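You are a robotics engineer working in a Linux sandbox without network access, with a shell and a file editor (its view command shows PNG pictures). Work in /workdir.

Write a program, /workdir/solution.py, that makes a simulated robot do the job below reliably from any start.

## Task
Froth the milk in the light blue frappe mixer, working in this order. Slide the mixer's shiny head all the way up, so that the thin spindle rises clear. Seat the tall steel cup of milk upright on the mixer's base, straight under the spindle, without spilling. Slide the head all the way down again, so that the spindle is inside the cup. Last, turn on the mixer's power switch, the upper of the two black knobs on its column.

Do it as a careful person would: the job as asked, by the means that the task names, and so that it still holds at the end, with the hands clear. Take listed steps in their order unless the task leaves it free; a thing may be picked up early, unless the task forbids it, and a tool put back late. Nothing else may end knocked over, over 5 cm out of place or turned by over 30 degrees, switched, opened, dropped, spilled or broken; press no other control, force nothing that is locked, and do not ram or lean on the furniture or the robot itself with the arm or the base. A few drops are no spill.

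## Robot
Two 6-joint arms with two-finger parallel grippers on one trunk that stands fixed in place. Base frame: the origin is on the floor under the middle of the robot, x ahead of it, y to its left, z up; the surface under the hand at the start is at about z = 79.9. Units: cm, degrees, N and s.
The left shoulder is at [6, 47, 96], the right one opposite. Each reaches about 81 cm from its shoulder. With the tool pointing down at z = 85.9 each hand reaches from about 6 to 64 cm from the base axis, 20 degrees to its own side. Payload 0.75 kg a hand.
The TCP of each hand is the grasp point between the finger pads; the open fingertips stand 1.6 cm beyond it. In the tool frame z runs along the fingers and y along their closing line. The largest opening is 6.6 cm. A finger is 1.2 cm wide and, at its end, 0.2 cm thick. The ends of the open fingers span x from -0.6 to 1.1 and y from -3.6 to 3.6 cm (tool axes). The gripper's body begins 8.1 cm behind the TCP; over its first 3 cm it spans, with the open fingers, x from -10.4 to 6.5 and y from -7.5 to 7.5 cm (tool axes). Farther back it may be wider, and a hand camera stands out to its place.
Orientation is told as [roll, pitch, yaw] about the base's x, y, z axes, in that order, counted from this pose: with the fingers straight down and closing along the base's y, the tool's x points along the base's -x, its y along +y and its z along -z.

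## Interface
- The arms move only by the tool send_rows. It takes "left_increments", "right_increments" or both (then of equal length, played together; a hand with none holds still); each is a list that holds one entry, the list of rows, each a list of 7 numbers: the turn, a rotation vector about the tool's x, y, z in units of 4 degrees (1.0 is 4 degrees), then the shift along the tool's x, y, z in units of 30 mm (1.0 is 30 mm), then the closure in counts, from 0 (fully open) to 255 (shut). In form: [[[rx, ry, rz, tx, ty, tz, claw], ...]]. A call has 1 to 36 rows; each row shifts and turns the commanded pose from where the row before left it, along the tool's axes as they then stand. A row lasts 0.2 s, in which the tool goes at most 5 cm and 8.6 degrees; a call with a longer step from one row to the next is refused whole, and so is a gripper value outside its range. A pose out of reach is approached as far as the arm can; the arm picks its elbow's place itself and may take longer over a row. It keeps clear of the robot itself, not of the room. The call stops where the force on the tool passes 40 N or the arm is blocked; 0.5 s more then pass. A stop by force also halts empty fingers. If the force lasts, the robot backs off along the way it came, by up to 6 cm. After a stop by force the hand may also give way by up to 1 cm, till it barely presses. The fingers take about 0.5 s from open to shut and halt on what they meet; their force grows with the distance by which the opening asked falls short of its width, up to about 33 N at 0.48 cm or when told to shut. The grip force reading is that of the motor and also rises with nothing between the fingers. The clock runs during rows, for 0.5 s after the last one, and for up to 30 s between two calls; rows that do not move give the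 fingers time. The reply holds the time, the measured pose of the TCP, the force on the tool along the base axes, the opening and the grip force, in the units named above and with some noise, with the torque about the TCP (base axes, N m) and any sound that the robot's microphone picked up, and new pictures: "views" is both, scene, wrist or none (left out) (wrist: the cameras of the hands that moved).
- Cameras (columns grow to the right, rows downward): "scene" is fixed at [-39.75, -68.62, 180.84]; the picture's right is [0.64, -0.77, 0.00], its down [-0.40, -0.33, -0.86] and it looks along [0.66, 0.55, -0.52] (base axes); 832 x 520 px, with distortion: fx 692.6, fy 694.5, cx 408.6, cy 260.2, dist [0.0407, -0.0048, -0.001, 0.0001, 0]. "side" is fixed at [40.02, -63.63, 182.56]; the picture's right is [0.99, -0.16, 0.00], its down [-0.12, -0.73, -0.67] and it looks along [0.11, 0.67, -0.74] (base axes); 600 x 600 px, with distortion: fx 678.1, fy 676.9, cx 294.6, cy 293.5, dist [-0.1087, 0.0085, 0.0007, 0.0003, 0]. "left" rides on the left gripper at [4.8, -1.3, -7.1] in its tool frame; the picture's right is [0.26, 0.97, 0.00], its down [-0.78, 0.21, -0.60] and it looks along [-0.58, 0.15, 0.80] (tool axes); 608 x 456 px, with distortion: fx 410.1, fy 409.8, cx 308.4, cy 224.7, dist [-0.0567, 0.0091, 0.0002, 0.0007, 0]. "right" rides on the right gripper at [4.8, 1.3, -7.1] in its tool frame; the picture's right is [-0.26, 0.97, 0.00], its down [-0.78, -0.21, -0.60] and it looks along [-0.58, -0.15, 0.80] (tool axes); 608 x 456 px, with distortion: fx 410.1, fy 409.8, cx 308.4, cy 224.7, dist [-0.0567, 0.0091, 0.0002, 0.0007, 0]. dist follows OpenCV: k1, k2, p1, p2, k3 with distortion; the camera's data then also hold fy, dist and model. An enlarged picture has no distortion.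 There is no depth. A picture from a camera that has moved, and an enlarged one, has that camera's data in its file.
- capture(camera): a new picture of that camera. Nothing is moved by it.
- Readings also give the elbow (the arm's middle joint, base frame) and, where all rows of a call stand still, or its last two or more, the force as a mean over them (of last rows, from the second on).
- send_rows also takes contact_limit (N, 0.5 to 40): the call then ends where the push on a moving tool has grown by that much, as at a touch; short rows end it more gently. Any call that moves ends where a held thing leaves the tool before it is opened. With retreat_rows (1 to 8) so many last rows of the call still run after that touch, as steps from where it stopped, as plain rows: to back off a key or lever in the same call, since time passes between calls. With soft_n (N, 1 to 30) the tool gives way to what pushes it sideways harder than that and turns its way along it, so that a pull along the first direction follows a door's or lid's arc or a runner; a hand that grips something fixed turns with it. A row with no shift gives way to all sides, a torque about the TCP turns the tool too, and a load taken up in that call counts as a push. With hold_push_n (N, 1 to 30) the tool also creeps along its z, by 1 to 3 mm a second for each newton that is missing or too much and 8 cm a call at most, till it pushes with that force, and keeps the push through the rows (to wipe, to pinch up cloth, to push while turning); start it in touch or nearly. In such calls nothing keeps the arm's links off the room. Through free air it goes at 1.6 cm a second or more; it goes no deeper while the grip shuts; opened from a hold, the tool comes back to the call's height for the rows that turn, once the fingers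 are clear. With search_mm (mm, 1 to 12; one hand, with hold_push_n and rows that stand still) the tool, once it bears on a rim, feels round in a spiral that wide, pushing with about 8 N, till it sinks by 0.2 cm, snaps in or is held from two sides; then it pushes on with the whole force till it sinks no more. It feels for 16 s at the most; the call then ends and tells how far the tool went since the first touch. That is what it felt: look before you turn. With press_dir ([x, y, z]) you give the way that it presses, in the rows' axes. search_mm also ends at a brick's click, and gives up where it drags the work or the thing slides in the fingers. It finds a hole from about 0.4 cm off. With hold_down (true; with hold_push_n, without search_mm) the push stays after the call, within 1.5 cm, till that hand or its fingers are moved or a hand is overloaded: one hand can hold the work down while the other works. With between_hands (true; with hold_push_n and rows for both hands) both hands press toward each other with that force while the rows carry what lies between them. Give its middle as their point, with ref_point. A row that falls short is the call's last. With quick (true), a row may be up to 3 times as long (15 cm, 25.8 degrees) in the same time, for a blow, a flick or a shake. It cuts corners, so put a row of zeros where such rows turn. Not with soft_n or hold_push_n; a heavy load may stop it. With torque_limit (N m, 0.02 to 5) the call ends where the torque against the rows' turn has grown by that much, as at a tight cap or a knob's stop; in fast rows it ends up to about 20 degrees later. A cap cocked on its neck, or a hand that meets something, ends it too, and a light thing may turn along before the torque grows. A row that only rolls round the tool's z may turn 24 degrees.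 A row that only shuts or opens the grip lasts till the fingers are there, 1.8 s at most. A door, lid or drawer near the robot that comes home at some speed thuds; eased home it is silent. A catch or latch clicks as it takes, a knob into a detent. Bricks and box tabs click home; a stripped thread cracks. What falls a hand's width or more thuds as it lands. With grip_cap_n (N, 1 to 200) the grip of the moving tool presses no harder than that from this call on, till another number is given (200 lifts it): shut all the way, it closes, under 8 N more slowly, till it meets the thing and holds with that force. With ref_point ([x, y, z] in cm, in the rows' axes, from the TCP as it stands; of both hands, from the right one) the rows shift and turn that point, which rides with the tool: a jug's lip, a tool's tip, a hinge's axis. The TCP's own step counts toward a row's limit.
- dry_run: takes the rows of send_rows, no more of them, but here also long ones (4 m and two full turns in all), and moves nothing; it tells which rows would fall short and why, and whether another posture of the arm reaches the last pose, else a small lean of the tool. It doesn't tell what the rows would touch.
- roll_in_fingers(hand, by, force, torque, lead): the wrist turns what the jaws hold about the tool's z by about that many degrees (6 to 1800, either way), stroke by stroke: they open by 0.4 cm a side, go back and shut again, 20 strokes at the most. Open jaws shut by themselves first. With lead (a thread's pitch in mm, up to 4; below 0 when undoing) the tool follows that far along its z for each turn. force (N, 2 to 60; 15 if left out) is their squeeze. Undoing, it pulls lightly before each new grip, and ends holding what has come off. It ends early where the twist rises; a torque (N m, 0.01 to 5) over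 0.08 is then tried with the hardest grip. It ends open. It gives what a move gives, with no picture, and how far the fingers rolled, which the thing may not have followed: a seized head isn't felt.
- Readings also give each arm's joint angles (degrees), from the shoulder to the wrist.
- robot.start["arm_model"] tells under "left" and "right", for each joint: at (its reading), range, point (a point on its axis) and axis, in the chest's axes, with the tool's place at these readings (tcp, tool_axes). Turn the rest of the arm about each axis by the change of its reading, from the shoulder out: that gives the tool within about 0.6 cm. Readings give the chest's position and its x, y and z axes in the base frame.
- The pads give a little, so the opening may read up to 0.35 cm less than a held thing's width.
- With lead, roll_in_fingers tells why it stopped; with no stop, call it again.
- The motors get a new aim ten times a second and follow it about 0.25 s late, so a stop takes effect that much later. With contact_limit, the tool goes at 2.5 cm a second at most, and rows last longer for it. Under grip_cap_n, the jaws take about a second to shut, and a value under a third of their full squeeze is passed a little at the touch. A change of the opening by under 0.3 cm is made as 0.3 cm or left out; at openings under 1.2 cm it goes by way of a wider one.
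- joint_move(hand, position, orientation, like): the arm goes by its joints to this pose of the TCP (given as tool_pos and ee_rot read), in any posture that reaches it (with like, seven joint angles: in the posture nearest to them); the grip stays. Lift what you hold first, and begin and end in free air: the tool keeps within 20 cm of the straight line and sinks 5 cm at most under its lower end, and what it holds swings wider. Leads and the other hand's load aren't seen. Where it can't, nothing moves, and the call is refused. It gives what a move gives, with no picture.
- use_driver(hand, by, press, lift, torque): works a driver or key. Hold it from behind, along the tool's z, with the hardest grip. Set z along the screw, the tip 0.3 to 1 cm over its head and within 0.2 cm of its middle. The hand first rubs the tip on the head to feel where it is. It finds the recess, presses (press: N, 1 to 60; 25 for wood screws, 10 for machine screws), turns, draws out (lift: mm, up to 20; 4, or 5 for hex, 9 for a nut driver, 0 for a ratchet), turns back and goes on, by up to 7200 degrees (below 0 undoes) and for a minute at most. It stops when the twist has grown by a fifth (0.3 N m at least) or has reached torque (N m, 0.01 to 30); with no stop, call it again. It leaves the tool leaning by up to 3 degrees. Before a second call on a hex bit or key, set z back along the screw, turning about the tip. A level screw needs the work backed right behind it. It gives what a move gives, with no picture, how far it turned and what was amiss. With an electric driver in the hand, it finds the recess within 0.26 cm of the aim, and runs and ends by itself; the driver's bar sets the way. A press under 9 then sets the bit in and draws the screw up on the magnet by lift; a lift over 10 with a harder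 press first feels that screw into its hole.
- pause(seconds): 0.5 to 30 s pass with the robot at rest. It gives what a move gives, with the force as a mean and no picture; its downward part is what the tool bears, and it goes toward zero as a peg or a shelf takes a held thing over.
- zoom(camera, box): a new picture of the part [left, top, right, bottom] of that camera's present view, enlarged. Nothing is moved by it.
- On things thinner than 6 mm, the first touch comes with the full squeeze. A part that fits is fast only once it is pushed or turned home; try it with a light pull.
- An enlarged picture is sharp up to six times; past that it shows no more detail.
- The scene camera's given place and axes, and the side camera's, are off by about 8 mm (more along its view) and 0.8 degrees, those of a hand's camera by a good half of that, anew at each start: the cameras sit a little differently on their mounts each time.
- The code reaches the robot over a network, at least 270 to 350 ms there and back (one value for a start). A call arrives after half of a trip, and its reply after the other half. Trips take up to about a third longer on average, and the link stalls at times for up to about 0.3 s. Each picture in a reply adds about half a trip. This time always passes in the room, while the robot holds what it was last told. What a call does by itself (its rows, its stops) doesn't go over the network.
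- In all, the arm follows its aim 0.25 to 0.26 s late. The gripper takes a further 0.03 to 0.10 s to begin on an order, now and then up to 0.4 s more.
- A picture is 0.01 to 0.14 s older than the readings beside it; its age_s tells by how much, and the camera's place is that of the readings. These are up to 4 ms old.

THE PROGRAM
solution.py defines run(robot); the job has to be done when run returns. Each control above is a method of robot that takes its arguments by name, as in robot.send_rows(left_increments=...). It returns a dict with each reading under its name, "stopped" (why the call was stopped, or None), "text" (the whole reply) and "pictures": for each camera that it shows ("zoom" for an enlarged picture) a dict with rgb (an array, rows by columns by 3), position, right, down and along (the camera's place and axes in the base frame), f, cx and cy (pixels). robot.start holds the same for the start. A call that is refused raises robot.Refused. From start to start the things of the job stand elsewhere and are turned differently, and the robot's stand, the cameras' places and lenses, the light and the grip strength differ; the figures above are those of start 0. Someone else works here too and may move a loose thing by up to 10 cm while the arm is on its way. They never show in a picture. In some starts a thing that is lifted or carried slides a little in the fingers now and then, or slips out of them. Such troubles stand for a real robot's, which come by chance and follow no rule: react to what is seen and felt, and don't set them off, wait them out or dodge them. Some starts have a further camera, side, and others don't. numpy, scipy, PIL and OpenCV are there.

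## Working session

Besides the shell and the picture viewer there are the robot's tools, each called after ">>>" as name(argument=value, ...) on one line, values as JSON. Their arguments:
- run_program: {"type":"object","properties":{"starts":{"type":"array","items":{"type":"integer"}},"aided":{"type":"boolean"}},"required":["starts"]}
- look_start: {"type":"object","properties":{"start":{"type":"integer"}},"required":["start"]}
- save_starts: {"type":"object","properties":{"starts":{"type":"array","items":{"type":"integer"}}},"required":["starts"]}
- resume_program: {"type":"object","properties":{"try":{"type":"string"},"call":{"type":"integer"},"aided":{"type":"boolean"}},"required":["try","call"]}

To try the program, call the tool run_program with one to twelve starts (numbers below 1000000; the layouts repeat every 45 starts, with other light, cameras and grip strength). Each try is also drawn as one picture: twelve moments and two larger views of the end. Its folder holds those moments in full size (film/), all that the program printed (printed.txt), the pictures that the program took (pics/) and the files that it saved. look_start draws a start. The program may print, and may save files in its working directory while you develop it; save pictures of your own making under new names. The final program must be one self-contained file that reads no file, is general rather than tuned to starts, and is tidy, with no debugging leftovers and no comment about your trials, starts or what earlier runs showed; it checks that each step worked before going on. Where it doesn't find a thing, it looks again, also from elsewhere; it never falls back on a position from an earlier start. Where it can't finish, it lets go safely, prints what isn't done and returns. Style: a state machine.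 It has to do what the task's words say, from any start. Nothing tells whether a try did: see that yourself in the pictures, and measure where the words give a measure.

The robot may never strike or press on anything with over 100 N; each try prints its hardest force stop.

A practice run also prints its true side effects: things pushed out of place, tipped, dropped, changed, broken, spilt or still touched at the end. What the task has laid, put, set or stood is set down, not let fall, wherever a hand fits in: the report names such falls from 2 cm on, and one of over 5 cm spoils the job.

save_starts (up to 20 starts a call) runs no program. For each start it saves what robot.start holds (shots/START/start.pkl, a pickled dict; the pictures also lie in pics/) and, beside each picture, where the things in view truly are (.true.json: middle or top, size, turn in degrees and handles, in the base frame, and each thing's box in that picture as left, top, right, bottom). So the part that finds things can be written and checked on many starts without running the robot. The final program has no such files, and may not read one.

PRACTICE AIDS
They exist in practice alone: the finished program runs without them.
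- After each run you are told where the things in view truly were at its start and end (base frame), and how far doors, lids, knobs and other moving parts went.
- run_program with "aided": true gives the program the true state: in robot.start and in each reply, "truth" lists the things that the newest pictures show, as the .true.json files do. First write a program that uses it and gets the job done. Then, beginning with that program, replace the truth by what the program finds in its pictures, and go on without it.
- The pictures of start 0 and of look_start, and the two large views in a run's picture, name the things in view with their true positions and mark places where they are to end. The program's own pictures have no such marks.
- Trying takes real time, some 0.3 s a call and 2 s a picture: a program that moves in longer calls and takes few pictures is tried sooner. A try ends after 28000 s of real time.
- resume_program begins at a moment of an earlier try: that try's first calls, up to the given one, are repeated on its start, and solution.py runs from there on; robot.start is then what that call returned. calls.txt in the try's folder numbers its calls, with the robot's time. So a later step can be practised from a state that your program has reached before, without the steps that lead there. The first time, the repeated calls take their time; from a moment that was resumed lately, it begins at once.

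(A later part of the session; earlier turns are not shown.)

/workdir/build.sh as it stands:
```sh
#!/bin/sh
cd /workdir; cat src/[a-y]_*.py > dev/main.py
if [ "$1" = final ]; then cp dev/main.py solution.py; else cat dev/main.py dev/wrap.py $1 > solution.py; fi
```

View /tmp/m2012.png

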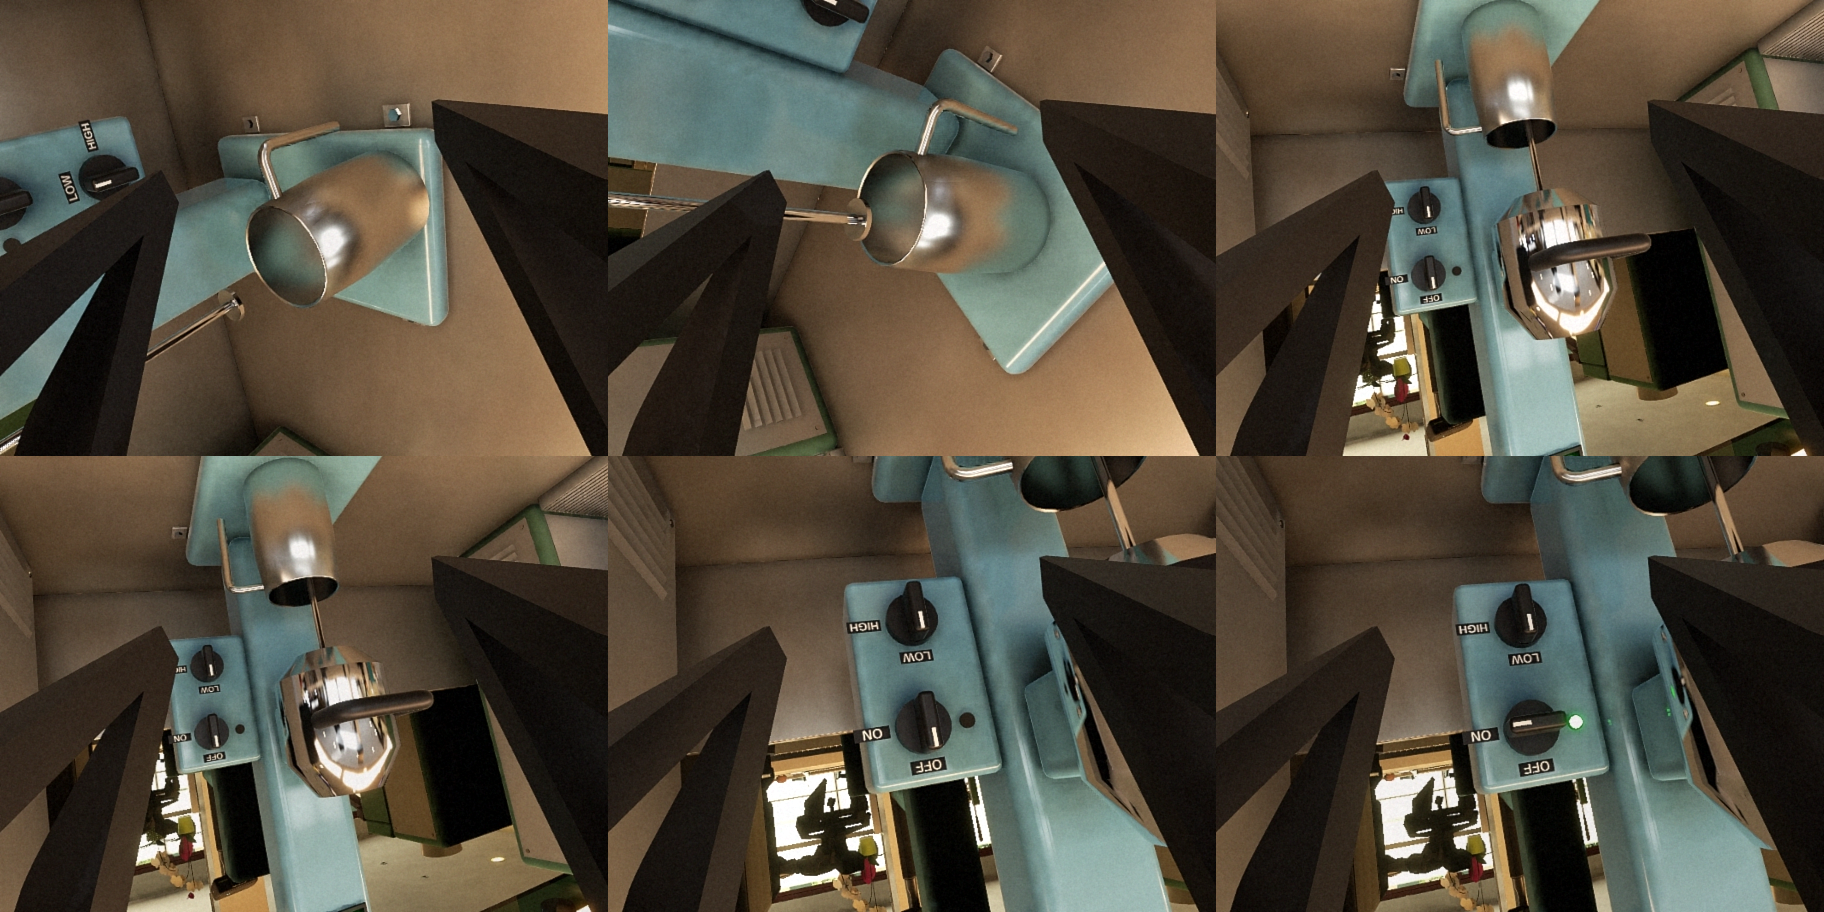

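```bash
cd /workdir && cat src/d_arm.py src/e_plans.py
```

```text
# ---------------------------------------------------------------------------- the arm

SHOULDERS = {"left": np.array([6.0, 47.0, 96.0]), "right": np.array([6.0, -47.0, 96.0])}
UPPER_ARM, FOREARM, HAND, ELBOW_BEND = 30.59, 30.0, 20.0, 11.25
JOINT_LOW = np.array([-110, -90, 26, -168, 10, -168])
JOINT_HIGH = np.array([110, 69, 160, 168, 122, 168])
JOINT_STOPS = np.array([[-174, -103, 14, -173, -104, -173], [174, 69.5, 177, 173, 125, 173]])
STRETCHED_ELBOW, WOUND_UP = 70, 150
JOINT_STIFFNESS = np.array([3.8, 4.0, 14.0, 1.0, 2.0, 0.3])

# How far the joints' readings, the mixer's first pose and the camera's mount are likely to be off.
JOINT_ERRORS = np.array([1.0, 0.3, 0.4, 2.6, 1.8, 2.8])
MIXER_ERRORS = np.array([3.0, 3.0, 2.0, 0.35, 0.3, 1.5])
MOUNT_ERRORS = np.array([0.06, 0.06, 0.12, 0.25, 0.25, 0.25])

# The hand as balls: x, y, z in the tool's frame and a radius.
FINGER_BALLS = np.array([[0.4, 0.1, 1.1, 0.5], [0.3, 0.6, -0.8, 1.1], [0, 1.5, -3.5, 2], [0, 2, -6.5, 2.4]])
BODY_BALLS = np.array([[0, -5.2, -9.8, 2.4], [0, 5.2, -9.8, 2.4], [0, 0, -12, 4], [0, 0, -16, 4],
                       [4.6, 0, -8, 2.3], [-7.4, 0, -10.5, 3.3], [-4.5, 0, -13, 3]])


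class GiveUp(Exception):
    """The job cannot go on."""


class Stopped(Exception):
    """A move has ended against something."""


def links(shoulder, q):
    """The elbow, the wrist and the tool's pose in the base frame."""
    outward = heading(q[0])
    upper, fore = math.radians(q[1] + ELBOW_BEND), math.radians(q[1] + q[2])
    elbow = shoulder + UPPER_ARM * (math.sin(upper) * outward + math.cos(upper) * EZ)
    wrist = elbow + FOREARM * (math.sin(fore) * outward + math.cos(fore) * EZ)
    arm, hand = Rotation.from_euler("ZYZ", [[q[0], q[1] + q[2], 0], q[3:]], degrees=True).as_matrix()
    return elbow, wrist, frame(arm @ hand, wrist + HAND * arm @ hand[:, 2])


def solve_joints(shoulder, pose):
    """The joints for a tool pose in the base frame; the elbow is straight if it is out of reach."""
    reach = pose[:3, 3] - HAND * pose[:3, 2] - shoulder
    length = norm(reach)
    slope = math.degrees(math.acos(reach[2] / length))
    upper, fore = (math.degrees(math.acos(min(1, (a * a + length * length - b * b) / (2 * a * length))))
                   for a, b in ((UPPER_ARM, FOREARM), (FOREARM, UPPER_ARM)))
    hand = (turn(EZ, bearing(reach)) @ turn(EY, slope + fore)).T @ pose[:3, :3]
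    wrist = map(bearing, (hand[:, 2], [hand[2, 2], norm(hand[:2, 2])], [-hand[2, 0], hand[2, 1]]))
    return np.array([bearing(reach), slope - upper - ELBOW_BEND, upper + fore + ELBOW_BEND, *wrist])


def straight(*poses):
    """Closely spaced poses along straight lines through the given ones."""
    path = [poses[0]]
    for a, b in zip(poses, poses[1:]):
        step = untwist(inv(a) @ b)
        count = math.ceil(max(norm(step[:3]) / 1.5, norm(step[3:]) / 5, 1))
        path += [a @ twist(step * k / count) for k in range(1, count + 1)]
    return path


def detours(start, goal):
    """Paths between two postures: the direct one, then ones that draw the arm in and straighten its wrist."""
    dice, ends = np.random.default_rng(0), np.array([start, goal])
    for width in np.minimum(np.arange(200) / 15, 1):
        folded = [0, -35, dice.uniform(100, 150), 0, 12, 0]
        shares = dice.random((2, 2)) @ [[0, 1, 1, 0, 0, 0], [0, 0, 0, 0, 1, 0]]
        vias = ends + width * (shares * (folded - ends) + dice.normal(size=(2, 6)) * [6, 6, 6, 4, 8, 8])
        corners = [start, *np.clip(vias, JOINT_LOW, JOINT_HIGH), goal]
        yield np.vstack([np.linspace(a, b, 2 + int(abs((b - a) / [2, 2, 3, 6, 6, 8]).max()))[1:]
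                         for a, b in zip(corners, corners[1:])])


def spread_about(point, shift, swing):
    """Twists for errors of a pose: shifts, and turns about a point."""
    spread = np.diag([shift] * 3 + [swing] * 3)
    spread[:3, 3:] = np.cross(point, np.eye(3)).T * math.radians(swing)
    return spread


def solid(low, high, radius=0.0):
    """An obstacle: a box, widened sideways by a radius."""
    return np.r_[low, high, radius]


class Arm:
    """One arm, which learns from its camera where it truly is against the mixer."""

    def __init__(self, robot, side):
        self.robot, self.side, self.shoulder = robot, side, SHOULDERS[side]
        self.reply = robot.start
        self.home = self.goal = self.measured
        self.claw = 0
        self.sense = np.zeros(6)
        self.learnt_leads = np.zeros((2, 6))
        self.trim, self.push = np.zeros(6), np.zeros(3)
        self.command = links(self.shoulder, self.home + self.leads(self.home)[1] * [0, 1, 1, 0, 0, 0])[2]
        self.mount = self.finger_mount = self.mixer = self.first_mixer = None
        self.errors = np.zeros(18)
        self.sightings = []

    # What the arm knows

    def read(self, name):
        return np.array(self.reply[f"{self.side}_{name}"], float)

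    def read_pose(self):
        axes = Rotation.from_euler("xyz", self.read("ee_rot"), degrees=True).as_matrix() @ TOOL_DOWN
        return frame(axes, self.read("tool_pos"))

    @property
    def measured(self):
        return solve_joints(self.shoulder, self.read_pose())

    @property
    def pose(self):
        return self.pose_at(self.measured)

    @property
    def opening(self):
        return float(self.read("grip_width"))

    @property
    def root(self):
        return at(inv(self.mixer), self.shoulder)

    def pose_at(self, q):
        return inv(self.mixer) @ links(self.shoulder, q + self.errors[:6])[2]

    def joints_for(self, pose):
        return solve_joints(self.shoulder, self.mixer @ pose) - self.errors[:6]

    def facing(self, point):
        return bearing(point - self.root)

    def distance(self, point):
        return norm((point - self.root)[:2])

    def expect_mixer(self, mixer):
        self.first_mixer, self.sightings = mixer, []
        self.set_errors(np.zeros(18))

    def set_errors(self, errors):
        self.errors = errors
        self.mixer = self.first_mixer @ twist(errors[6:12])
        self.mount = twist(errors[12:]) @ self.finger_mount

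    def picture(self):
        self.reply = {**self.reply, **self.robot.capture(camera=self.side)}
        return self.reply["pictures"][self.side]

    def find_mount(self):
        """Learn how the camera sits, turning the hand for another background if need be."""
        for roll in (0, 40, -40):
            if roll:
                self.follow([self.home + [0, 0, 0, 0, 0, roll]], 3)
            self.finger_mount, share = fit_mount(self.picture(), self.side)
            if share > 0.7:
                return
        raise GiveUp(f"the {self.side} camera does not show its fingers")

    def glance(self):
        """A view placed in the mixer's frame by the arm's readings."""
        view = View(self.picture())
        view.mask_fingers(self.finger_mount, self.opening)
        view.pose = self.pose @ self.mount
        return view

    def look(self, screens):
        """A view placed by what it shows of the mixer, which also refines the arm's errors."""
        view = self.glance()
        shift, swing, reach = ((3.0, 4.0, 100), (1.0, 2.0, 40), (0.6, 1.0, 20), (0.3, 0.6, 0))[
            min(len(self.sightings), 3)]
        count, share, weights = fit_outline(view, view.paint(), lambda eye: mixer_outline(eye, screens),
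                                            spread_about(view.eye, shift, swing), reach)
        if count >= (50 if reach else 20) and share > 0.55:
            play = spread_about(view.eye, 0.06, 0.18)
            values, axes = np.linalg.eigh(weights @ inv(np.eye(6) + play @ play.T @ weights))
            self.sightings.append((self.measured, inv(view.pose), (axes * np.sqrt(abs(values))).T))
            self.calibrate()
        else:
            view.pose = self.pose @ self.mount
        return view

    def calibrate(self):
        likely = np.r_[JOINT_ERRORS, MIXER_ERRORS, MOUNT_ERRORS]

        def misfit(errors):
            self.set_errors(errors)
            return np.concatenate([errors / likely] + [
                softened(weight @ untwist(self.pose_at(q) @ self.mount @ seen), 2.5)
                for q, seen, weight in self.sightings])

        self.set_errors(least_squares(misfit, self.errors).x)

    # Planning

    def clearance(self, q, obstacles, opening):
        elbow, wrist, pose = links(self.shoulder, q + self.errors[:6])
        hand = np.vstack([*both_fingers(FINGER_BALLS[:, :3], opening), BODY_BALLS[:, :3]])
        centres = at(inv(self.mixer), np.vstack([at(pose, hand), np.linspace(wrist, elbow, 7)]))[:, None]
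        radii = np.r_[FINGER_BALLS[:, 3], FINGER_BALLS[:, 3], BODY_BALLS[:, 3], [4.2] * 7]
        gaps = np.maximum(np.maximum(obstacles[:, :3] - centres, centres - obstacles[:, 3:6]), 0)
        sideways = np.maximum(norm(gaps[..., :2], axis=-1) - obstacles[:, 6], 0)
        return (np.hypot(sideways, gaps[..., 2]).min(1) - radii).min()

    def strain(self, path, obstacles, opening, room):
        """A cost for joint values that come near their limits or within room of an obstacle."""
        path = np.array(path)
        spare = np.minimum(path - JOINT_LOW, JOINT_HIGH - path).min(0)
        if spare.min() < 0 or abs(np.diff(path, axis=0)).max(initial=0) > 100:
            return np.inf
        gap = min(self.clearance(q, obstacles, opening) for q in path)
        if gap < 0:
            return np.inf
        cramp = np.maximum(1 - spare / [16, 16, 36, 16, 16, 16], 0) ** 2 @ [3, 3, 10, 3, 3, 3]
        return cramp + max(1 - gap / room, 0) ** 2 * 8

    def choose(self, options, obstacles, opening, room):
        """Of (cost, poses) options, the poses that cost least with their strain, or None."""
        best, least = None, np.inf
        for cost, poses in sorted(options, key=lambda option: option[0]):
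            if cost >= least:
                break
            path = [self.joints_for(pose) for pose in poses]
            cost += self.strain(path, obstacles, opening, room)
            if cost < least:
                best, least = poses, cost
        return best

    # Moving

    def leads(self, q):
        """How far each joint's command must run ahead of it, against friction, in either sense."""
        lean = math.sin(math.radians(q[1] + ELBOW_BEND))
        return self.learnt_leads + [[-0.2, -1.75 - 1.35 * lean, -1.0, -0.2, -0.3, -0.2],
                                    [0.2, 0.05 - 0.55 * lean, -0.2, 0.2, 0.1, 0.2]]

    def levers(self, q):
        """For each joint, the tool's shift and turn (in its own axes) for one degree."""
        back = inv(self.pose_at(q))
        return np.array([untwist(back @ self.pose_at(q + step)) for step in np.eye(6) / 10]) * 10

    def bend(self, q, push):
        """How far the soft joints give way when the tool pushes with this force."""
        return np.degrees(self.levers(q)[:, :3] @ (push @ self.pose_at(q)[:3, :3]) / 100) / JOINT_STIFFNESS

    def send(self, commands):
        """Play the commanded poses, one row each."""
        rows = []
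        for command in commands:
            step = untwist(inv(self.command) @ command)
            count = math.ceil(max(norm(step[:3]) / 4.7, norm(step[3:]) / 8.2, 1))
            for k in range(count):
                row = untwist(inv(twist(step * k / count)) @ twist(step * (k + 1) / count))
                rows.append([*(row[3:] / 4).tolist(), *(row[:3] / 3).tolist(), self.claw])
            self.command = command
        for k in range(0, len(rows), 36):
            self.reply = self.robot.send_rows(**{f"{self.side}_increments": [rows[k:k + 36]]})
            if self.reply["stopped"]:
                self.rest()
                sag = self.leads(self.goal).mean(0) * [0, 1, 0, 0, 0, 0]
                self.command = links(self.shoulder, self.goal + sag)[2]
                raise Stopped(self.reply["stopped"])

    def milestones(self, path):
        """How far it is from the present goal to each of these joint values, turns counted in."""
        path = np.array([self.goal, *path])
        poses = [links(self.shoulder, q)[2] for q in path]
        steps = np.array([untwist(inv(a) @ b) for a, b in zip(poses, poses[1:])])
        return np.cumsum(1e-6 + np.max([norm(steps[:, :3], axis=1), norm(steps[:, 3:], axis=1) / 2,
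                                        abs(np.diff(path, axis=0)).max(1) / 3], axis=0))

    def glide(self, path, speed, push=None):
        """Ease through joint values at about this speed (cm a row), ending with this push on the work."""
        marks, path = np.r_[0, self.milestones(path)], np.array([self.goal, *path])
        count = math.ceil(marks[-1] / speed) + 3
        pace = np.minimum(np.minimum(np.arange(count), np.arange(count)[::-1]) + 0.5, 3)
        commands = []
        old_push, self.push = self.push, self.push if push is None else np.array(push, float)
        for share in np.cumsum(pace) / pace.sum():
            q = np.array([np.interp(share * marks[-1], marks, joint) for joint in path.T])
            self.sense = np.clip(self.sense + (q - self.goal) / 0.08, -1, 1)
            self.goal = q
            back, forth = self.leads(q)
            lead = self.trim + back + (forth - back) * (1 + self.sense) / 2
            if old_push.any() or self.push.any():
                lead += self.bend(q, old_push + share * (self.push - old_push))
            commands.append(links(self.shoulder, np.clip(q + lead, *JOINT_STOPS))[2])
        self.send(commands)

    def follow(self, path, speed, push=None):
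        """Glide along the path. A stretched arm's own friction may stop it: go on while that gains ground."""
        while True:
            to_go, opening = self.milestones(path)[-1], self.opening
            try:
                return self.glide(path, speed, push)
            except Stopped:
                passed = norm(np.array(path) - self.goal, axis=1).argmin()
                path = path[min(passed + 1, len(path) - 1):]
                left = self.milestones(path)[-1]
                if self.goal[2] > STRETCHED_ELBOW or left > to_go - 0.1 or self.opening < opening / 2:
                    raise
                if left < 0.5:
                    return None

    def line(self, *poses, speed=1.5, push=None):
        path = straight(self.pose_at(self.goal), *poses)[1:]
        self.follow([self.joints_for(pose) for pose in path], speed, push)

    def settle(self, tolerance=0.2):
        """Work off what friction has left between the tool and its goal, sparing the sticky shoulder."""
        weights, reluctance = np.repeat([1, 0.1], 3), np.diag([0.1, 20, 0.1, 0.05, 0.05, 0.05])
        goal = self.goal
        for _ in range(5):
            miss = untwist(inv(self.pose) @ self.pose_at(goal))
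            if not tolerance < norm(miss[:3]) < 2.5:
                break
            step = np.linalg.lstsq(np.vstack([(self.levers(goal) * weights).T, reluctance]),
                                   np.r_[miss * weights, np.zeros(6)], rcond=None)[0]
            self.trim += step
            self.sense = np.clip(self.sense + step / 0.25, -1, 1)
            with contextlib.suppress(Stopped):
                self.glide([goal], 1)

    def travel(self, goal, obstacles):
        """Go to joint values through free air."""
        start = self.goal
        ends = [self.clearance(q, obstacles, self.opening) for q in (start, goal)]
        best, most = None, -np.inf
        for path in detours(start, goal):
            growth = 0.25 * np.arange(-1, len(path) - 1)
            wanted = np.minimum(np.minimum(ends[0] + growth, ends[1] + growth[::-1]), 4)
            spare = min(self.clearance(q, obstacles, self.opening) - gap for q, gap in zip(path, wanted))
            if spare > most + 0.2:
                best, most = path, spare
            if most > -0.3:
                break
        if most < -2.5:
            raise GiveUp(f"the {self.side} arm has no free way")
        self.trim = np.zeros(6)
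        self.follow(best, 3.5)
        self.learn_lag(self.sense * (abs(goal - start) > 3))

    def learn_lag(self, moved):
        """Put a small lag in free air down to friction, and a large one to a command that was cut short."""
        for rows in (0, 4):
            self.send([self.command] * rows)
            miss = inv(self.pose_at(self.goal)) @ self.pose
            if norm(untwist(miss) / np.repeat([1.6, 2.4], 3)) < 1:
                lag = np.clip(self.goal - self.measured, -1, 1)
                self.learnt_leads += 0.4 * lag * [moved < -0.9, moved > 0.9]
                return
        self.command = self.command @ miss

    def grip(self, opening):
        """Set the fingers' opening; gives the opening that they reach."""
        self.claw = round(SHUT * (1 - opening / FULL_OPENING))
        self.send([self.command] * 3)
        return self.opening

    def rest(self):
        """Take the place where the tool is for its goal."""
        self.goal, self.sense, self.trim = self.measured, np.zeros(6), np.zeros(6)

    def relax(self):
        """Stop pressing on whatever the tool touches."""
        self.rest()
        with contextlib.suppress(Stopped):
            self.glide([self.goal], 1, push=np.zeros(3))


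# ---------------------------------------------------------------------------- plans

# The cup's way: perhaps to a relay spot that both arms reach, to the gate before the base,
# up onto a porch beside the head, and from there sliding to the seat under the spindle.
RELAY_SPOTS = np.array([[x, y, COUNTER] for x in (-16, -19, -22, -25) for y in range(-10, 18, 3)])
GATE = np.array([-14.5, 0.0, COUNTER])
PORCHES = np.array([[-4.4, 4.6, 0.0], [-4.4, -4.6, 0.0]])
SEAT = np.zeros(3)
WORKTOP = np.array([[-40.0, -30.0], [22.0, 56.0]])
BAR_OPENING, RIM_OPENING, FIN_OPENING = 4.4, 2.8, 2.6
PUSH_HEIGHT, PUSH_OPENINGS = 4.0, (4.8, 3.2, 6.2)


def fixed_obstacles():
    """The counter, the wall, the rows of machines to either side and the mixer's body."""
    return [solid([-38, -300, -80], [30, 300, COUNTER]), solid([24, -300, -80], [99, 300, 99]),
            solid([-14.5, 38, -80], [99, 300, 65]), solid([-13, -300, -80], [99, -26.5, 42]),
            solid(*BASE), solid(*COLUMN), solid(*PANEL), solid(*(FIN + SPEED_KNOB), 1)]


def head_obstacles(lift):
    def round_part(low, high, radius):
        return solid(EZ * (low + lift), EZ * (high + lift), radius)

    return [round_part(1, 19, 0.3), round_part(19, 20, 4.4), round_part(20, 27, 5), round_part(27, 30, 4),
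            solid(*(CARRIAGE + EZ * lift)), solid(*(HANDLE + EZ * lift))]


def cup_obstacle(foot, handle):
    reach = CUP_RADIUS if handle is not None else 7.2
    parts = [solid(foot, foot + EZ * CUP_HEIGHT, reach)]
    if handle is not None:
        grip = foot + 6 * heading(handle)
        parts.append(solid(grip, grip + EZ * 10.6, 1.2))
    return parts


def viewpoints(arm, target, distance, pitch, swing, rolls):
    """Options for the hand's pose that put the target in the middle of its camera's picture."""
    for nearer, steeper, aside, roll in itertools.product(
            (0, -0.15, 0.15, 0.3, -0.4, -0.8), (0, -10, 10, 20, -20), (0, -12, 12, -25, 25), rolls):
        axes = aim(arm.facing(target) + swing + aside, pitch + steeper, roll) @ turn(EY, 36)
        pose = frame(axes, target - axes @ at(arm.mount, EZ * distance * (1 - nearer)))
        yield 4 * abs(nearer) + abs(steeper) / 12 + abs(aside) / 20 + abs(roll) / 200, [pose]


def bar_grasp(yaw, pitch, roll, lift):
    axes = turn(EY, pitch) @ aim(yaw, 0, roll)
    return frame(axes, BAR + EZ * lift - axes @ [0.4, 0, 0.2])


def levered(arm, q, place):
    """Joints that bring the held bar to a place by tipping the hand.

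    The shoulder stays and the elbow gives way to the load, so that their friction helps to bear it.
    """
    pose = arm.pose_at(q)
    wanted = q[1:3] + [0, 0.12 * (place - pose[:3, 3])[2]]

    def joints(angles):
        return arm.joints_for(frame(turn(EY, angles[0]) @ pose[:3, :3] @ turn(EY, angles[1]), place))

    def misfit(angles):
        new = joints(angles)
        return np.r_[new[1:3] - wanted, np.maximum(abs(q + wrap(new - q)) - WOUND_UP, 0) / 3, angles / 200]

    return joints(least_squares(misfit, [0, 0]).x)


def bar_options(arm, lift, end):
    """Options for the hand's poses: before the bar, on it, at the end of its way and drawn back."""
    def pitch(height):
        return 29 - 3.7 * height

    for aside, roll in itertools.product((-34, -27, -20, -14, 14, 20, 27, 34), (-90, 90)):
        yaws = [arm.facing(BAR) + aside + np.sign(aside) * 0.6 * height for height in (lift, end)]
        first, last = (bar_grasp(yaw, pitch(height), roll, height) for yaw, height in zip(yaws, (lift, end)))
        yield (np.mean(yaws) / 30) ** 2 + 4 / abs(aside), [backed(first, 7), first, last, backed(last, 7)]


def rim_grasp(foot, yaw, pitch, side):
    """The pinch on the cup's rim, on its left (side 1) or right (side -1) as the hand sees it.

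    A flatter hand dips in less far, or its inner finger would wedge against the rim and tilt the cup.
    """
    depth = min(2.2 * math.tan(math.radians(pitch - 10)), 2.1)
    corner = foot + 0.6 * heading(yaw) + side * 3.35 * heading(yaw + 90) + EZ * (CUP_HEIGHT - depth)
    return frame(aim(yaw, pitch), corner - aim(yaw, pitch) @ FINGER_CORNERS[2])


def off_the_rim(pose):
    """The way of the opened hand out of the cup."""
    back = -heading(bearing(pose[:, 2]))
    return [shifted(pose, 0.8 * back + 3 * EZ), shifted(pose, 8 * back + 4.5 * EZ)]


def overhangs(foot):
    """Whether a cup set down here would topple over the base's edge."""
    return -2.5 < np.maximum(BASE[0] - foot, foot - BASE[1])[:2].max() < CUP_RADIUS + 0.7


def carry_route(start, end):
    """Places for the cup's foot: low over the counter, round the base, and onto it from the front."""
    low = EZ * 1.4
    route = [start, start + low]
    climbs = end[2] > start[2]
    last = GATE + EY * np.clip(start[1], end[1] - 3, end[1] + 3) if climbs else end
    if ray_entry(start, last[None], grown(BASE, CUP_RADIUS + 2))[0] < 1 and abs(start[1]) > BASE[1, 1]:
        route.append(GATE + low + EY * np.sign(start[1]) * 15)
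    if climbs:
        return route + [last + low, last * [1, 1, 0] + EZ, end + 0.6 * EZ, end]
    return route + [end + low, end]


def carry_options(arm, start, end, handle):
    """Options for the hand's poses: two above the cup, those that hold it, and two that leave it."""
    route = carry_route(start, end)
    to_go = np.array([norm((foot - end)[:2]) for foot in route])
    for pitch, side, first, last in itertools.product(
            (58, 54, 50, 46, 42, 37, 31, 66), (-1, 1), (0, -15, 15, -28, 28, -42, 42), (0, -12, 12, -24, 24)):
        if first * last < 0:
            continue
        pinched = arm.facing(start) + first + 90 * side
        crowding = max(0, 1 - abs(wrap(handle - pinched - 10 * side)) / 75)
        asides = last + (first - last) * np.minimum(to_go / np.clip(to_go[0], 0.01, 14), 1)
        poses = [rim_grasp(foot, arm.facing(foot) + aside, pitch, side) for foot, aside in zip(route, asides)]
        cost = ((pitch - 58) / 9) ** 2 + (abs(first) + abs(last) + abs(first - last)) / 80 + 20 * crowding
        yield cost, [*off_the_rim(poses[0])[::-1], *poses, *off_the_rim(poses[-1])]


def push_options(start, handle, opening):
    """Options for the poses in which the spread fingertips come to the cup and slide it to the seat."""
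    for aside, pitch in itertools.product((0, -10, 10, -20, 20), (32, 24, 40)):
        yaw = bearing(SEAT - start) + aside
        handle_span = abs(math.sin(math.radians(handle - yaw))) * np.array([CUP_RADIUS, 7.2]) + [-0.9, 0.9]
        crowded = abs(wrap(handle - yaw)) > 90 and handle_span[0] < opening / 2 < handle_span[1]
        tips = EZ * PUSH_HEIGHT - (math.sqrt(CUP_RADIUS ** 2 - opening ** 2 / 4) + 0.2) * heading(yaw)
        last = frame(aim(yaw, pitch), tips - aim(yaw, pitch) @ FINGER_CORNERS[1])
        yield (abs(aside) / 15 + abs(pitch - 32) / 15 + (np.inf if crowded else 0),
               [backed(shifted(last, start), 7), shifted(last, start - 1.2 * heading(yaw)),
                shifted(last, 0.7 * unit(start)), last])


def roll_options(angle):
    """Options for the hand's poses: before the power knob, rolling its fin to the stop, and drawn back."""
    tips = np.vstack(both_fingers(FINGER_CORNERS[1:3], 1.8))
    for yaw, pitch, flip in itertools.product(range(8, 45, 4), range(-10, 41, 5), (1, -1)):
        along, rolls = aim(yaw, pitch)[:, 2], []
        for turned in np.linspace(angle, KNOB_TRAVEL + 15, 5):
            closing = flip * unit(np.cross(turn(EX, turned) @ EZ, along))
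            rolls.append(np.c_[np.cross(closing, along), closing, along])
        lead = max((tips @ axes[0]).max() for axes in rolls)
        poses = [frame(axes, np.r_[KNOB_DISC - lead, (POWER_KNOB - 1.1 * along)[1:]]) for axes in rolls]
        yield (yaw ** 2 + 0.6 * pitch ** 2) / 400, [backed(poses[0], 8), *poses, backed(poses[-1], 9)]


def sweep_options(angle):
    """Options for the poses in which one finger of the open hand, swung from the wrist, sweeps the fin on.

    It takes the fin's lower end for the first half of the way, and its upper end for the rest.
    """
    end, onward, lever = (-1, 54, 1.0) if angle < 35 else (1, KNOB_TRAVEL + 18, 1.35)
    start = POWER_KNOB + turn(EX, angle) @ [-1.85, end * 1.4, end * 1.2]
    goal = POWER_KNOB + turn(EX, onward) @ [-1.85, end * 0.7, end * lever]
    fingertip = both_fingers(FINGER_BALLS[0, :3], FULL_OPENING)[1]
    for yaw, pitch, roll in itertools.product(range(-16, 33, 2), range(-21, 1, 3), range(40, 73, 8)):
        axes = aim(yaw, pitch, roll)
        wrist = start - axes @ (fingertip + HAND * EZ)
        swing = Rotation.from_rotvec(np.cross(unit(start - wrist), unit(goal - wrist))).as_matrix()
        first, last = (backed(frame(turned, wrist), -HAND) for turned in (axes, swing @ axes))
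        yield (yaw ** 2 + pitch ** 2) / 800, [backed(first, 5), first, last, backed(last, 5)]
```

```bash
cd /workdir && cat src/a_geometry.py src/b_shapes.py; cat dev/wrap.py; cat sim.py
```

```text
"""Froth the milk in the frappe mixer: head up, cup under the spindle, head down, power on.

All places are told in the mixer's frame: the origin lies on its base under the spindle, x points
from the spindle to the column, y to the left and z up. Units are cm, degrees and N.
"""
import contextlib
import enum
import itertools
import math

import cv2
import numpy as np
from numpy.linalg import inv, norm
from scipy.optimize import least_squares
from scipy.spatial.transform import Rotation

# ---------------------------------------------------------------------------- geometry

EX, EY, EZ = np.eye(3)
TOOL_DOWN = np.diag([-1.0, 1.0, -1.0])


def unit(v):
    return v / np.maximum(norm(v, axis=-1, keepdims=True), 1e-9)


def turn(axis, degrees):
    return Rotation.from_rotvec(np.radians(degrees) * np.asarray(axis, float)).as_matrix()


def frame(rotation=np.eye(3), position=(0, 0, 0)):
    pose = np.eye(4)
    pose[:3, :3], pose[:3, 3] = rotation, position
    return pose


def at(pose, points):
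    return np.asarray(points, float) @ pose[:3, :3].T + pose[:3, 3]


def shifted(pose, by):
    return frame(pose[:3, :3], pose[:3, 3] + by)


def backed(pose, distance):
    """The tool pose drawn back along its fingers."""
    return shifted(pose, -distance * pose[:3, 2])


def twist(x):
    """The pose for a shift and a rotation vector."""
    return frame(turn(x[3:6], 1), x[:3])


def untwist(pose):
    return np.r_[pose[:3, 3], np.degrees(Rotation.from_matrix(pose[:3, :3]).as_rotvec())]


def heading(degrees):
    a = np.radians(degrees)
    return np.stack([np.cos(a), np.sin(a), 0 * a], -1)


def bearing(v):
    return math.degrees(math.atan2(v[1], v[0]))


def wrap(degrees):
    return (degrees + 180) % 360 - 180


def aim(yaw, pitch, roll=0.0):
    """Tool axes for fingers that point along yaw and pitch below the level."""
    return turn(EZ, yaw) @ turn(EY, pitch - 90) @ TOOL_DOWN @ turn(EZ, roll)


def ray_entry(eye, points, box):
    """Where the rays from the eye enter a box: 1 at the points, infinite for a miss."""
    ray = points - eye
    ray = np.where(abs(ray) < 1e-9, 1e-9, ray)
    a, b = (box[0] - eye) / ray, (box[1] - eye) / ray
    near, far = np.minimum(a, b).max(-1), np.maximum(a, b).min(-1)
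    return np.where((near < far) & (far > 0), near, np.inf)


def grown(box, by):
    return np.array([box[0] - by, box[1] + by])


def square(centre, half):
    """Two corners of a level square round a point."""
    return np.asarray(centre)[:2] + [[-half], [half]]


# ---------------------------------------------------------------------------- shapes

# The mixer's parts as boxes (two corners) and points, with the head down.
BASE = np.array([[-8.1, -8.5, -3.0], [18.0, 8.5, 0.0]])
COLUMN = np.array([[9.0, -4.5, -1.0], [17.0, 4.5, 47.0]])
PANEL = np.array([[10.0, -12.95, 12.0], [16.0, -4.7, 26.0]])
DISPLAY = np.array([[8.9, -3.4, 42.5], [8.9, 3.4, 45.5]])
HEAD = np.array([[-5.0, -5.0, 18.5], [5.0, 5.0, 30.0]])
CARRIAGE = np.array([[0.0, -2.9, 20.0], [9.0, 2.9, 27.0]])
HANDLE = np.array([[-9.5, -4.3, 23.2], [-4.0, 4.3, 24.8]])
SPINDLE = np.array([[-0.6, -0.6, 1.0], [0.6, 0.6, 20.0]])
FIN = np.array([[-2.4, -0.6, -1.8], [-0.3, 0.6, 1.8]])
BAR = np.array([-8.7, 0.0, 24.0])
POWER_KNOB = np.array([9.75, -9.5, 22.5])
SPEED_KNOB = np.array([9.75, -9.0, 15.45])
LAMP = np.array([9.85, -6.5, 22.5])
KNOB_DISC = 8.85
HEAD_TRAVEL, KNOB_TRAVEL = 12.0, 90.0
COUNTER = -3.0
COUNTER_ABOVE_FLOOR = 80.0
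CUP_HEIGHT, CUP_RADIUS, RIM_RADIUS = 11.5, 4.0, 3.31
CUP_WEIGHT = 3.0
HANDLE_ANGLES = np.arange(0, 360, 3)
FULL_OPENING, SHUT = 6.6, 255

# One finger, in the tool's frame, with the hand shut.
FINGER_CORNERS = np.array([[-1.14, 0.24, -1.5], [-0.1, -0.04, 1.52],
                           [0.91, -0.03, 1.52], [1.66, 1.9, -2.5]])
FINGER_HULLS = ([[-0.1, 0, 1.6], [0.9, 0, 1.6], [-2, 0.4, -4], [2.1, 3.1, -5], [-1, 4, -4], [-2, 0, -5]],
                [[-2.2, 0.5, -3.6], [-2.6, 8, -3.6], [2.1, 8, -4], [2.1, 3.1, -5], [-2, 0, -5]])


def both_fingers(points, opening):
    one = np.asarray(points, float) + EY * opening / 2
    return one * [1, -1, 1], one


def finger_outline(eye):
    """Points on the open fingers' outline and their outward normals, in the tool's frame."""
    points, normals = [], []
    for sign, corners in zip((-1, 1), both_fingers(FINGER_CORNERS, FULL_OPENING)):
        for a, b, count in zip(corners, corners[1:], (12, 6, 12)):
            points.append(a + np.linspace(0.12, 0.88, count)[:, None] * (b - a))
            normals.append(sign * unit(np.cross(b - a, points[-1] - eye)))
    return np.vstack(points), np.vstack(normals)


def box_outline(eye, box, radius):
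    """The silhouette of a box with rounded edges."""
    core = grown(box, -radius)
    points, normals = [np.zeros((0, 3))], [np.zeros((0, 3))]
    for k, a, b in itertools.product(range(3), (0, 1), (0, 1)):
        i, j = (k + 1) % 3, (k + 2) % 3
        edge = np.zeros((int(core[1, k] - core[0, k]) + 1, 3))
        edge[:, i], edge[:, j], edge[:, k] = core[a, i], core[b, j], np.linspace(*core[:, k], len(edge))
        normal = unit(np.cross(np.eye(3)[k], edge[0] - eye))
        outward = normal[[i, j]] * [2 * a - 1, 2 * b - 1]
        if outward.prod() > 0:
            normal *= np.sign(outward[0])
            points.append(edge + radius * normal)
            normals.append(np.tile(normal, (len(edge), 1)))
    return np.vstack(points), np.vstack(normals)


def mark_outline(eye):
    """The edges of the dark knobs, lamp and display, with normals that point into them."""
    points, inward = [], []
    for centre, radius, count in ((POWER_KNOB, 1.7, 16), (SPEED_KNOB, 1.7, 16), (LAMP, 0.48, 6)):
        ring = np.roll(heading(np.arange(count) * 360 / count), 1, -1)
        points.append(centre + radius * ring)
        inward.append(-ring)
    for k, a in itertools.product((1, 2), (0, 1)):
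        points.append(np.linspace(*DISPLAY, 6)[1:-1])
        points[-1][:, k] = DISPLAY[a, k]
        inward.append(np.tile((1 - 2 * a) * np.eye(3)[k], (4, 1)))
    points, inward = np.vstack(points), np.vstack(inward)
    normals = unit(np.cross(np.cross(EX, inward), points - eye))
    return points, normals * np.sign((normals * inward).sum(-1, keepdims=True))


def head_boxes(lift):
    return [box + EZ * lift for box in (HEAD, CARRIAGE, HANDLE, SPINDLE)]


def cup_box(foot):
    return foot + np.array([[-CUP_RADIUS, -CUP_RADIUS, 0], [CUP_RADIUS, CUP_RADIUS, CUP_HEIGHT]])


def mixer_outline(eye, screens):
    """Where the eye sees the light blue paint end, leaving out what the screens (boxes) hide."""
    bodies = (BASE, COLUMN, PANEL)
    screens = [*screens, FIN + POWER_KNOB, FIN + SPEED_KNOB]
    parts = [box_outline(eye, box, radius) for box, radius in zip(bodies, (1.5, 1.5, 0.6))]
    kept = []
    for own, (points, normals) in zip((*bodies, None), (*parts, mark_outline(eye))):
        seen = np.all([ray_entry(eye, points, box) > 1 for box in screens], axis=0)
        for box in bodies:
            if box is not own:
                entry = ray_entry(eye, points + 0.3 * normals, grown(box, -0.15))
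                seen &= entry > 0.98 if own is None else np.isinf(entry)
        kept.append(np.c_[points, normals][seen])
    return np.hsplit(np.vstack(kept), 2)



# ---- development wrapper
import pickle, sys, traceback
np.set_printoptions(suppress=True, linewidth=250, precision=2)
_OUT, _LOG, _S = [], [], {}
def note(*a): _OUT.append(' '.join(str(x) for x in a))
def _chain():
    f, out = sys._getframe(2), []
    while f:
        if f.f_code.co_name not in ('run', 'inner', 'send', 'follow', 'glide', '<module>') and isinstance(f.f_locals.get('self'), (Job, Arm)): out.append(f.f_code.co_name)
        f = f.f_back
    return '<'.join(out[:2])
def _truth(r):
    T = {t['name']: t for t in r.get('truth') or []}; out = ''
    if 'M' not in _S and all(k in T for k in ('mixer cup stand', 'mixer head', 'power switch of the frappe mixer')):
        d = np.array(T['power switch of the frappe mixer']['pivot']) - T['mixer head']['handles'][0]
        _S['M'] = frame(turn(EZ, bearing(d) - bearing([18.7, -9.5])), T['mixer cup stand']['top'])
    if 'tall mixer cup' in T and 'M' in _S:
        c = T['tall mixer cup']; out += ' C%s t%s h%d' % (at(inv(_S['M']), np.array(c['centre']) + 1.65 * heading(c.get('yaw', 0)) - 5.75 * EZ).round(1), c.get('tilt'), wrap(c.get('yaw', 0) + 180 - bearing(_S['M'][:, 0])))
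    if 'mixer head' in T: out += ' H%.1f' % (12 - T['mixer head']['now'])
    if 'power switch of the frappe mixer' in T: out += ' K%s' % T['power switch of the frappe mixer']['now']
    return out
def _wrap(owner, name, after):
    old = getattr(owner, name) if owner else globals()[name]
    def inner(*a, **k):
        r = old(*a, **k); after(r, *a); return r
    setattr(owner, name, inner) if owner else globals().__setitem__(name, inner)
def _sent(a):
    r = a.reply; tag = _chain()
    _LOG.append(dict(tag=tag, side=a.side, q=a.measured, goal=a.goal, cmd=solve_joints(a.shoulder, a.command), sense=a.sense, r={k: v for k, v in r.items() if k != 'pictures'}))
    if a.mixer is None: return
    note('%5.1f' % r['t'], a.side[0], tag, a.pose[:3, 3].round(1), 'e', (a.pose - a.pose_at(a.goal))[:3, 3].round(1), 'F', a.read('contact_force').round().astype(int), 'w', a.opening, 'q', a.measured.round().astype(int), _truth(r), (r['stopped'] or '')[:150])
_send = Arm.send
def inner(self, *a, **k):
    try: _send(self, *a, **k)
    finally: _sent(self)
Arm.send = inner
def _looked(v, a, s):
    _S['n'] = _S.get('n', 0) + 1
    note('  look', _S['n'], a.side[0], len(a.sightings), 'dq', a.errors[:6].round(1), 'off', (v.pose @ inv(a.mount) - a.pose)[:3, 3].round(2))
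    _LOG.append(dict(tag='view', n=_S['n'], side=a.side, pose=v.pose, pic=a.reply['pictures'][a.side], mount=a.finger_mount, w=a.opening, q=a.measured, screens=s))
_wrap(Arm, 'look', _looked)
_wrap(None, 'find_cups', lambda r, *a: note('  cups', *['%.2f %s' % x for x in r]))
_wrap(None, 'handle_votes', lambda r, *a: note('  handle', HANDLE_ANGLES[r.argmax()], '%.1f' % r.max()))
_wrap(None, 'rim_drop', lambda r, v, p, f: note('  held %.2f %.2f' % r))
_wrap(None, 'head_lift', lambda r, *a: note('  lift %.2f %.2f' % r))
_wrap(None, 'knob_angle', lambda r, *a: note('  knob %d %d' % r))
for _s in list(State)[:-1]: _wrap(Job, _s.name.lower(), lambda r, j, _s=_s: note('==', _s.name, '->', r.name))
def body(job): job.run()
def run(robot):
    note(_truth(robot.start)); job = Job(robot)
    try: body(job)
    except Exception: print(traceback.format_exc()[-700:])
    finally:
        print([v for v in job.visits.values()], 'stops', sum(1 for e in _LOG if e.get('r', {}).get('stopped')))
        open('out.txt', 'w').write('\n'.join(' '.join(l.split()).replace('[ ', '[') for l in _OUT) + '\n'); pickle.dump(_LOG, open('log.pkl', 'wb'))
import os; os.environ['OMP_NUM_THREADS']=os.environ['OPENBLAS_NUM_THREADS']='1'
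from off import *
import main, time, io, multiprocessing as mp
def one(n):
    s=n%10000; j=fake(s); rng=np.random.default_rng(n); W=dict(cup=j.cup.copy(),h=j.handle,lift=0,knob=0); log=[]; t0=time.process_time()
    if n>=100000:
        while True:
            M=frame(turn(EZ,rng.uniform(-7,7)),[rng.uniform(60,72),rng.uniform(-40,40),rng.uniform(82,84)])
            for a in j.arms: a.expect_mixer(M)
            if min(norm(a.root-POWER_KNOB) for a in j.arms)<80.5 and min(a.distance(W['cup']) for a in j.arms)<72: break
        log.append('')
    where='M%s y%d '%(j.arm.mixer[:2,3].round(),bearing(j.arm.mixer[:,0])); log=[]
    if 100000>n>=10000:
        while True:
            c=W['cup']+heading(rng.uniform(0,360))*rng.uniform(3,10)
            if np.maximum(BASE[0]-c,c-BASE[1])[:2].max()>4.5 and c[0]>-33 and (c[1]<33 or c[0]<-19): break
        W['cup']=c; W['h']=rng.uniform(0,360)
    first=W['cup'].copy(); h0=W['h']
    j.cup=None; j.votes[:]=0
    class A(Arm):
        measured=property(lambda a:a.goal)
        opening=property(lambda a:FULL_OPENING*(1-a.claw/255) or W['w'])
        def send(a,c): pass
        def read(a,name): return np.zeros(3)
        def look(a,s): a.sightings.append(0)
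        def glance(a): pass
        def follow(a,path,speed,push=None):
            if speed==3.5:
                g=min(a.clearance(q,a.ob,a.opening) for q in path)
                if g<0.5: k=np.argmin([a.clearance(q,a.ob,a.opening) for q in path]); log.append('%s<%s %.1f at %d/%d ob%d %s'%(sys._getframe(3).f_code.co_name,sys._getframe(4).f_code.co_name,g,k,len(path),np.argmin([a.clearance(path[k],o[None],a.opening) for o in a.ob]),a.pose_at(path[k])[:3,3].round()))
            elif a.claw==255 and W['w']==0.5: W['q2']=min(W.get('q2',99),min(q[2] for q in path))
            a.goal=np.array(path[-1])
        def travel(a,goal,ob): a.ob=ob; Arm.travel(a,goal,ob)
    for a in j.arms:
        a.__class__=A; e=np.zeros(18); e[:6]=rng.normal(size=6)*JOINT_ERRORS; a.set_errors(e)
    def votes(v,f): return 8*np.exp(-(wrap(HANDLE_ANGLES-W['h'])/8)**2)
    main.rim_drop=lambda v,p,f:(0.7,0.1); main.find_cups=lambda *a:[(0.8,W['cup'])]; main.handle_votes=votes; main.head_lift=lambda v:(0.6,W['lift']); main.knob_angle=lambda v:(150,W['knob'])
    class J(Job):
        def find_mixer(j): j.use(j.nearest_arm(POWER_KNOB)); return State.RAISE_HEAD
        def cup_searches(j,l): yield None,None
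        def slide_head(j,e): W['w']=1.4; return Job.slide_head(j,e)
        def pull_bar(j,end):
            a=j.arm; low=a.pose[:3,3]-EZ*j.lift
            for l in np.linspace(j.lift,end,7)[1:]: a.goal=levered(a,a.goal,low+EZ*l)
            j.lift=W["lift"]=end; return True
        def carry_cup(j): W['w']=0.5; return Job.carry_cup(j)
        def bring_cup(j,p): Job.bring_cup(j,p); W['cup'],W['h']=j.cup,j.handle; W['way']=W.get('way','')+j.arm.side[0]+'%d'%round(np.degrees(np.arcsin(-p[0][2,2])))
        def seat_cup(j): r=Job.seat_cup(j); W['cup']=j.cup; return r
        def switch_on(j): W['w']=1.4; r=Job.switch_on(j); return r
        def roll_fin(j,*p): Job.roll_fin(j,*p); W['knob']=90
        def sweep_fin(j,*p): Job.sweep_fin(j,*p); W['knob']=90 if W['knob'] else 55; W['way']+='s'
    j.__class__=J; out=io.StringIO()
    with contextlib.redirect_stdout(out): j.run()
    o=out.getvalue()
    return n,o.startswith('Done'),where+'%d cup %s h%d %s q2 %d %.0fs %s %s'%(n,first[:2].round(),h0,W.get('way'),W.get('q2',0),time.process_time()-t0,log,'' if o.startswith('Done') else o[:70]),bool(log) or W.get('q2',99)<46
if __name__=='__main__':
    R=mp.Pool(int(os.cpu_count())).map(one,eval(sys.argv[1],dict(ALL=sorted(map(int,os.listdir('shots'))))),1)
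    for n,ok,t,warn in R:
        if not ok or warn or len(sys.argv)>2: print(t)
    print(sum(r[1] for r in R),'of',len(R))
```

```bash
cd /workdir && ./build.sh && wc -l solution.py
```

```text
1595 solution.py
```

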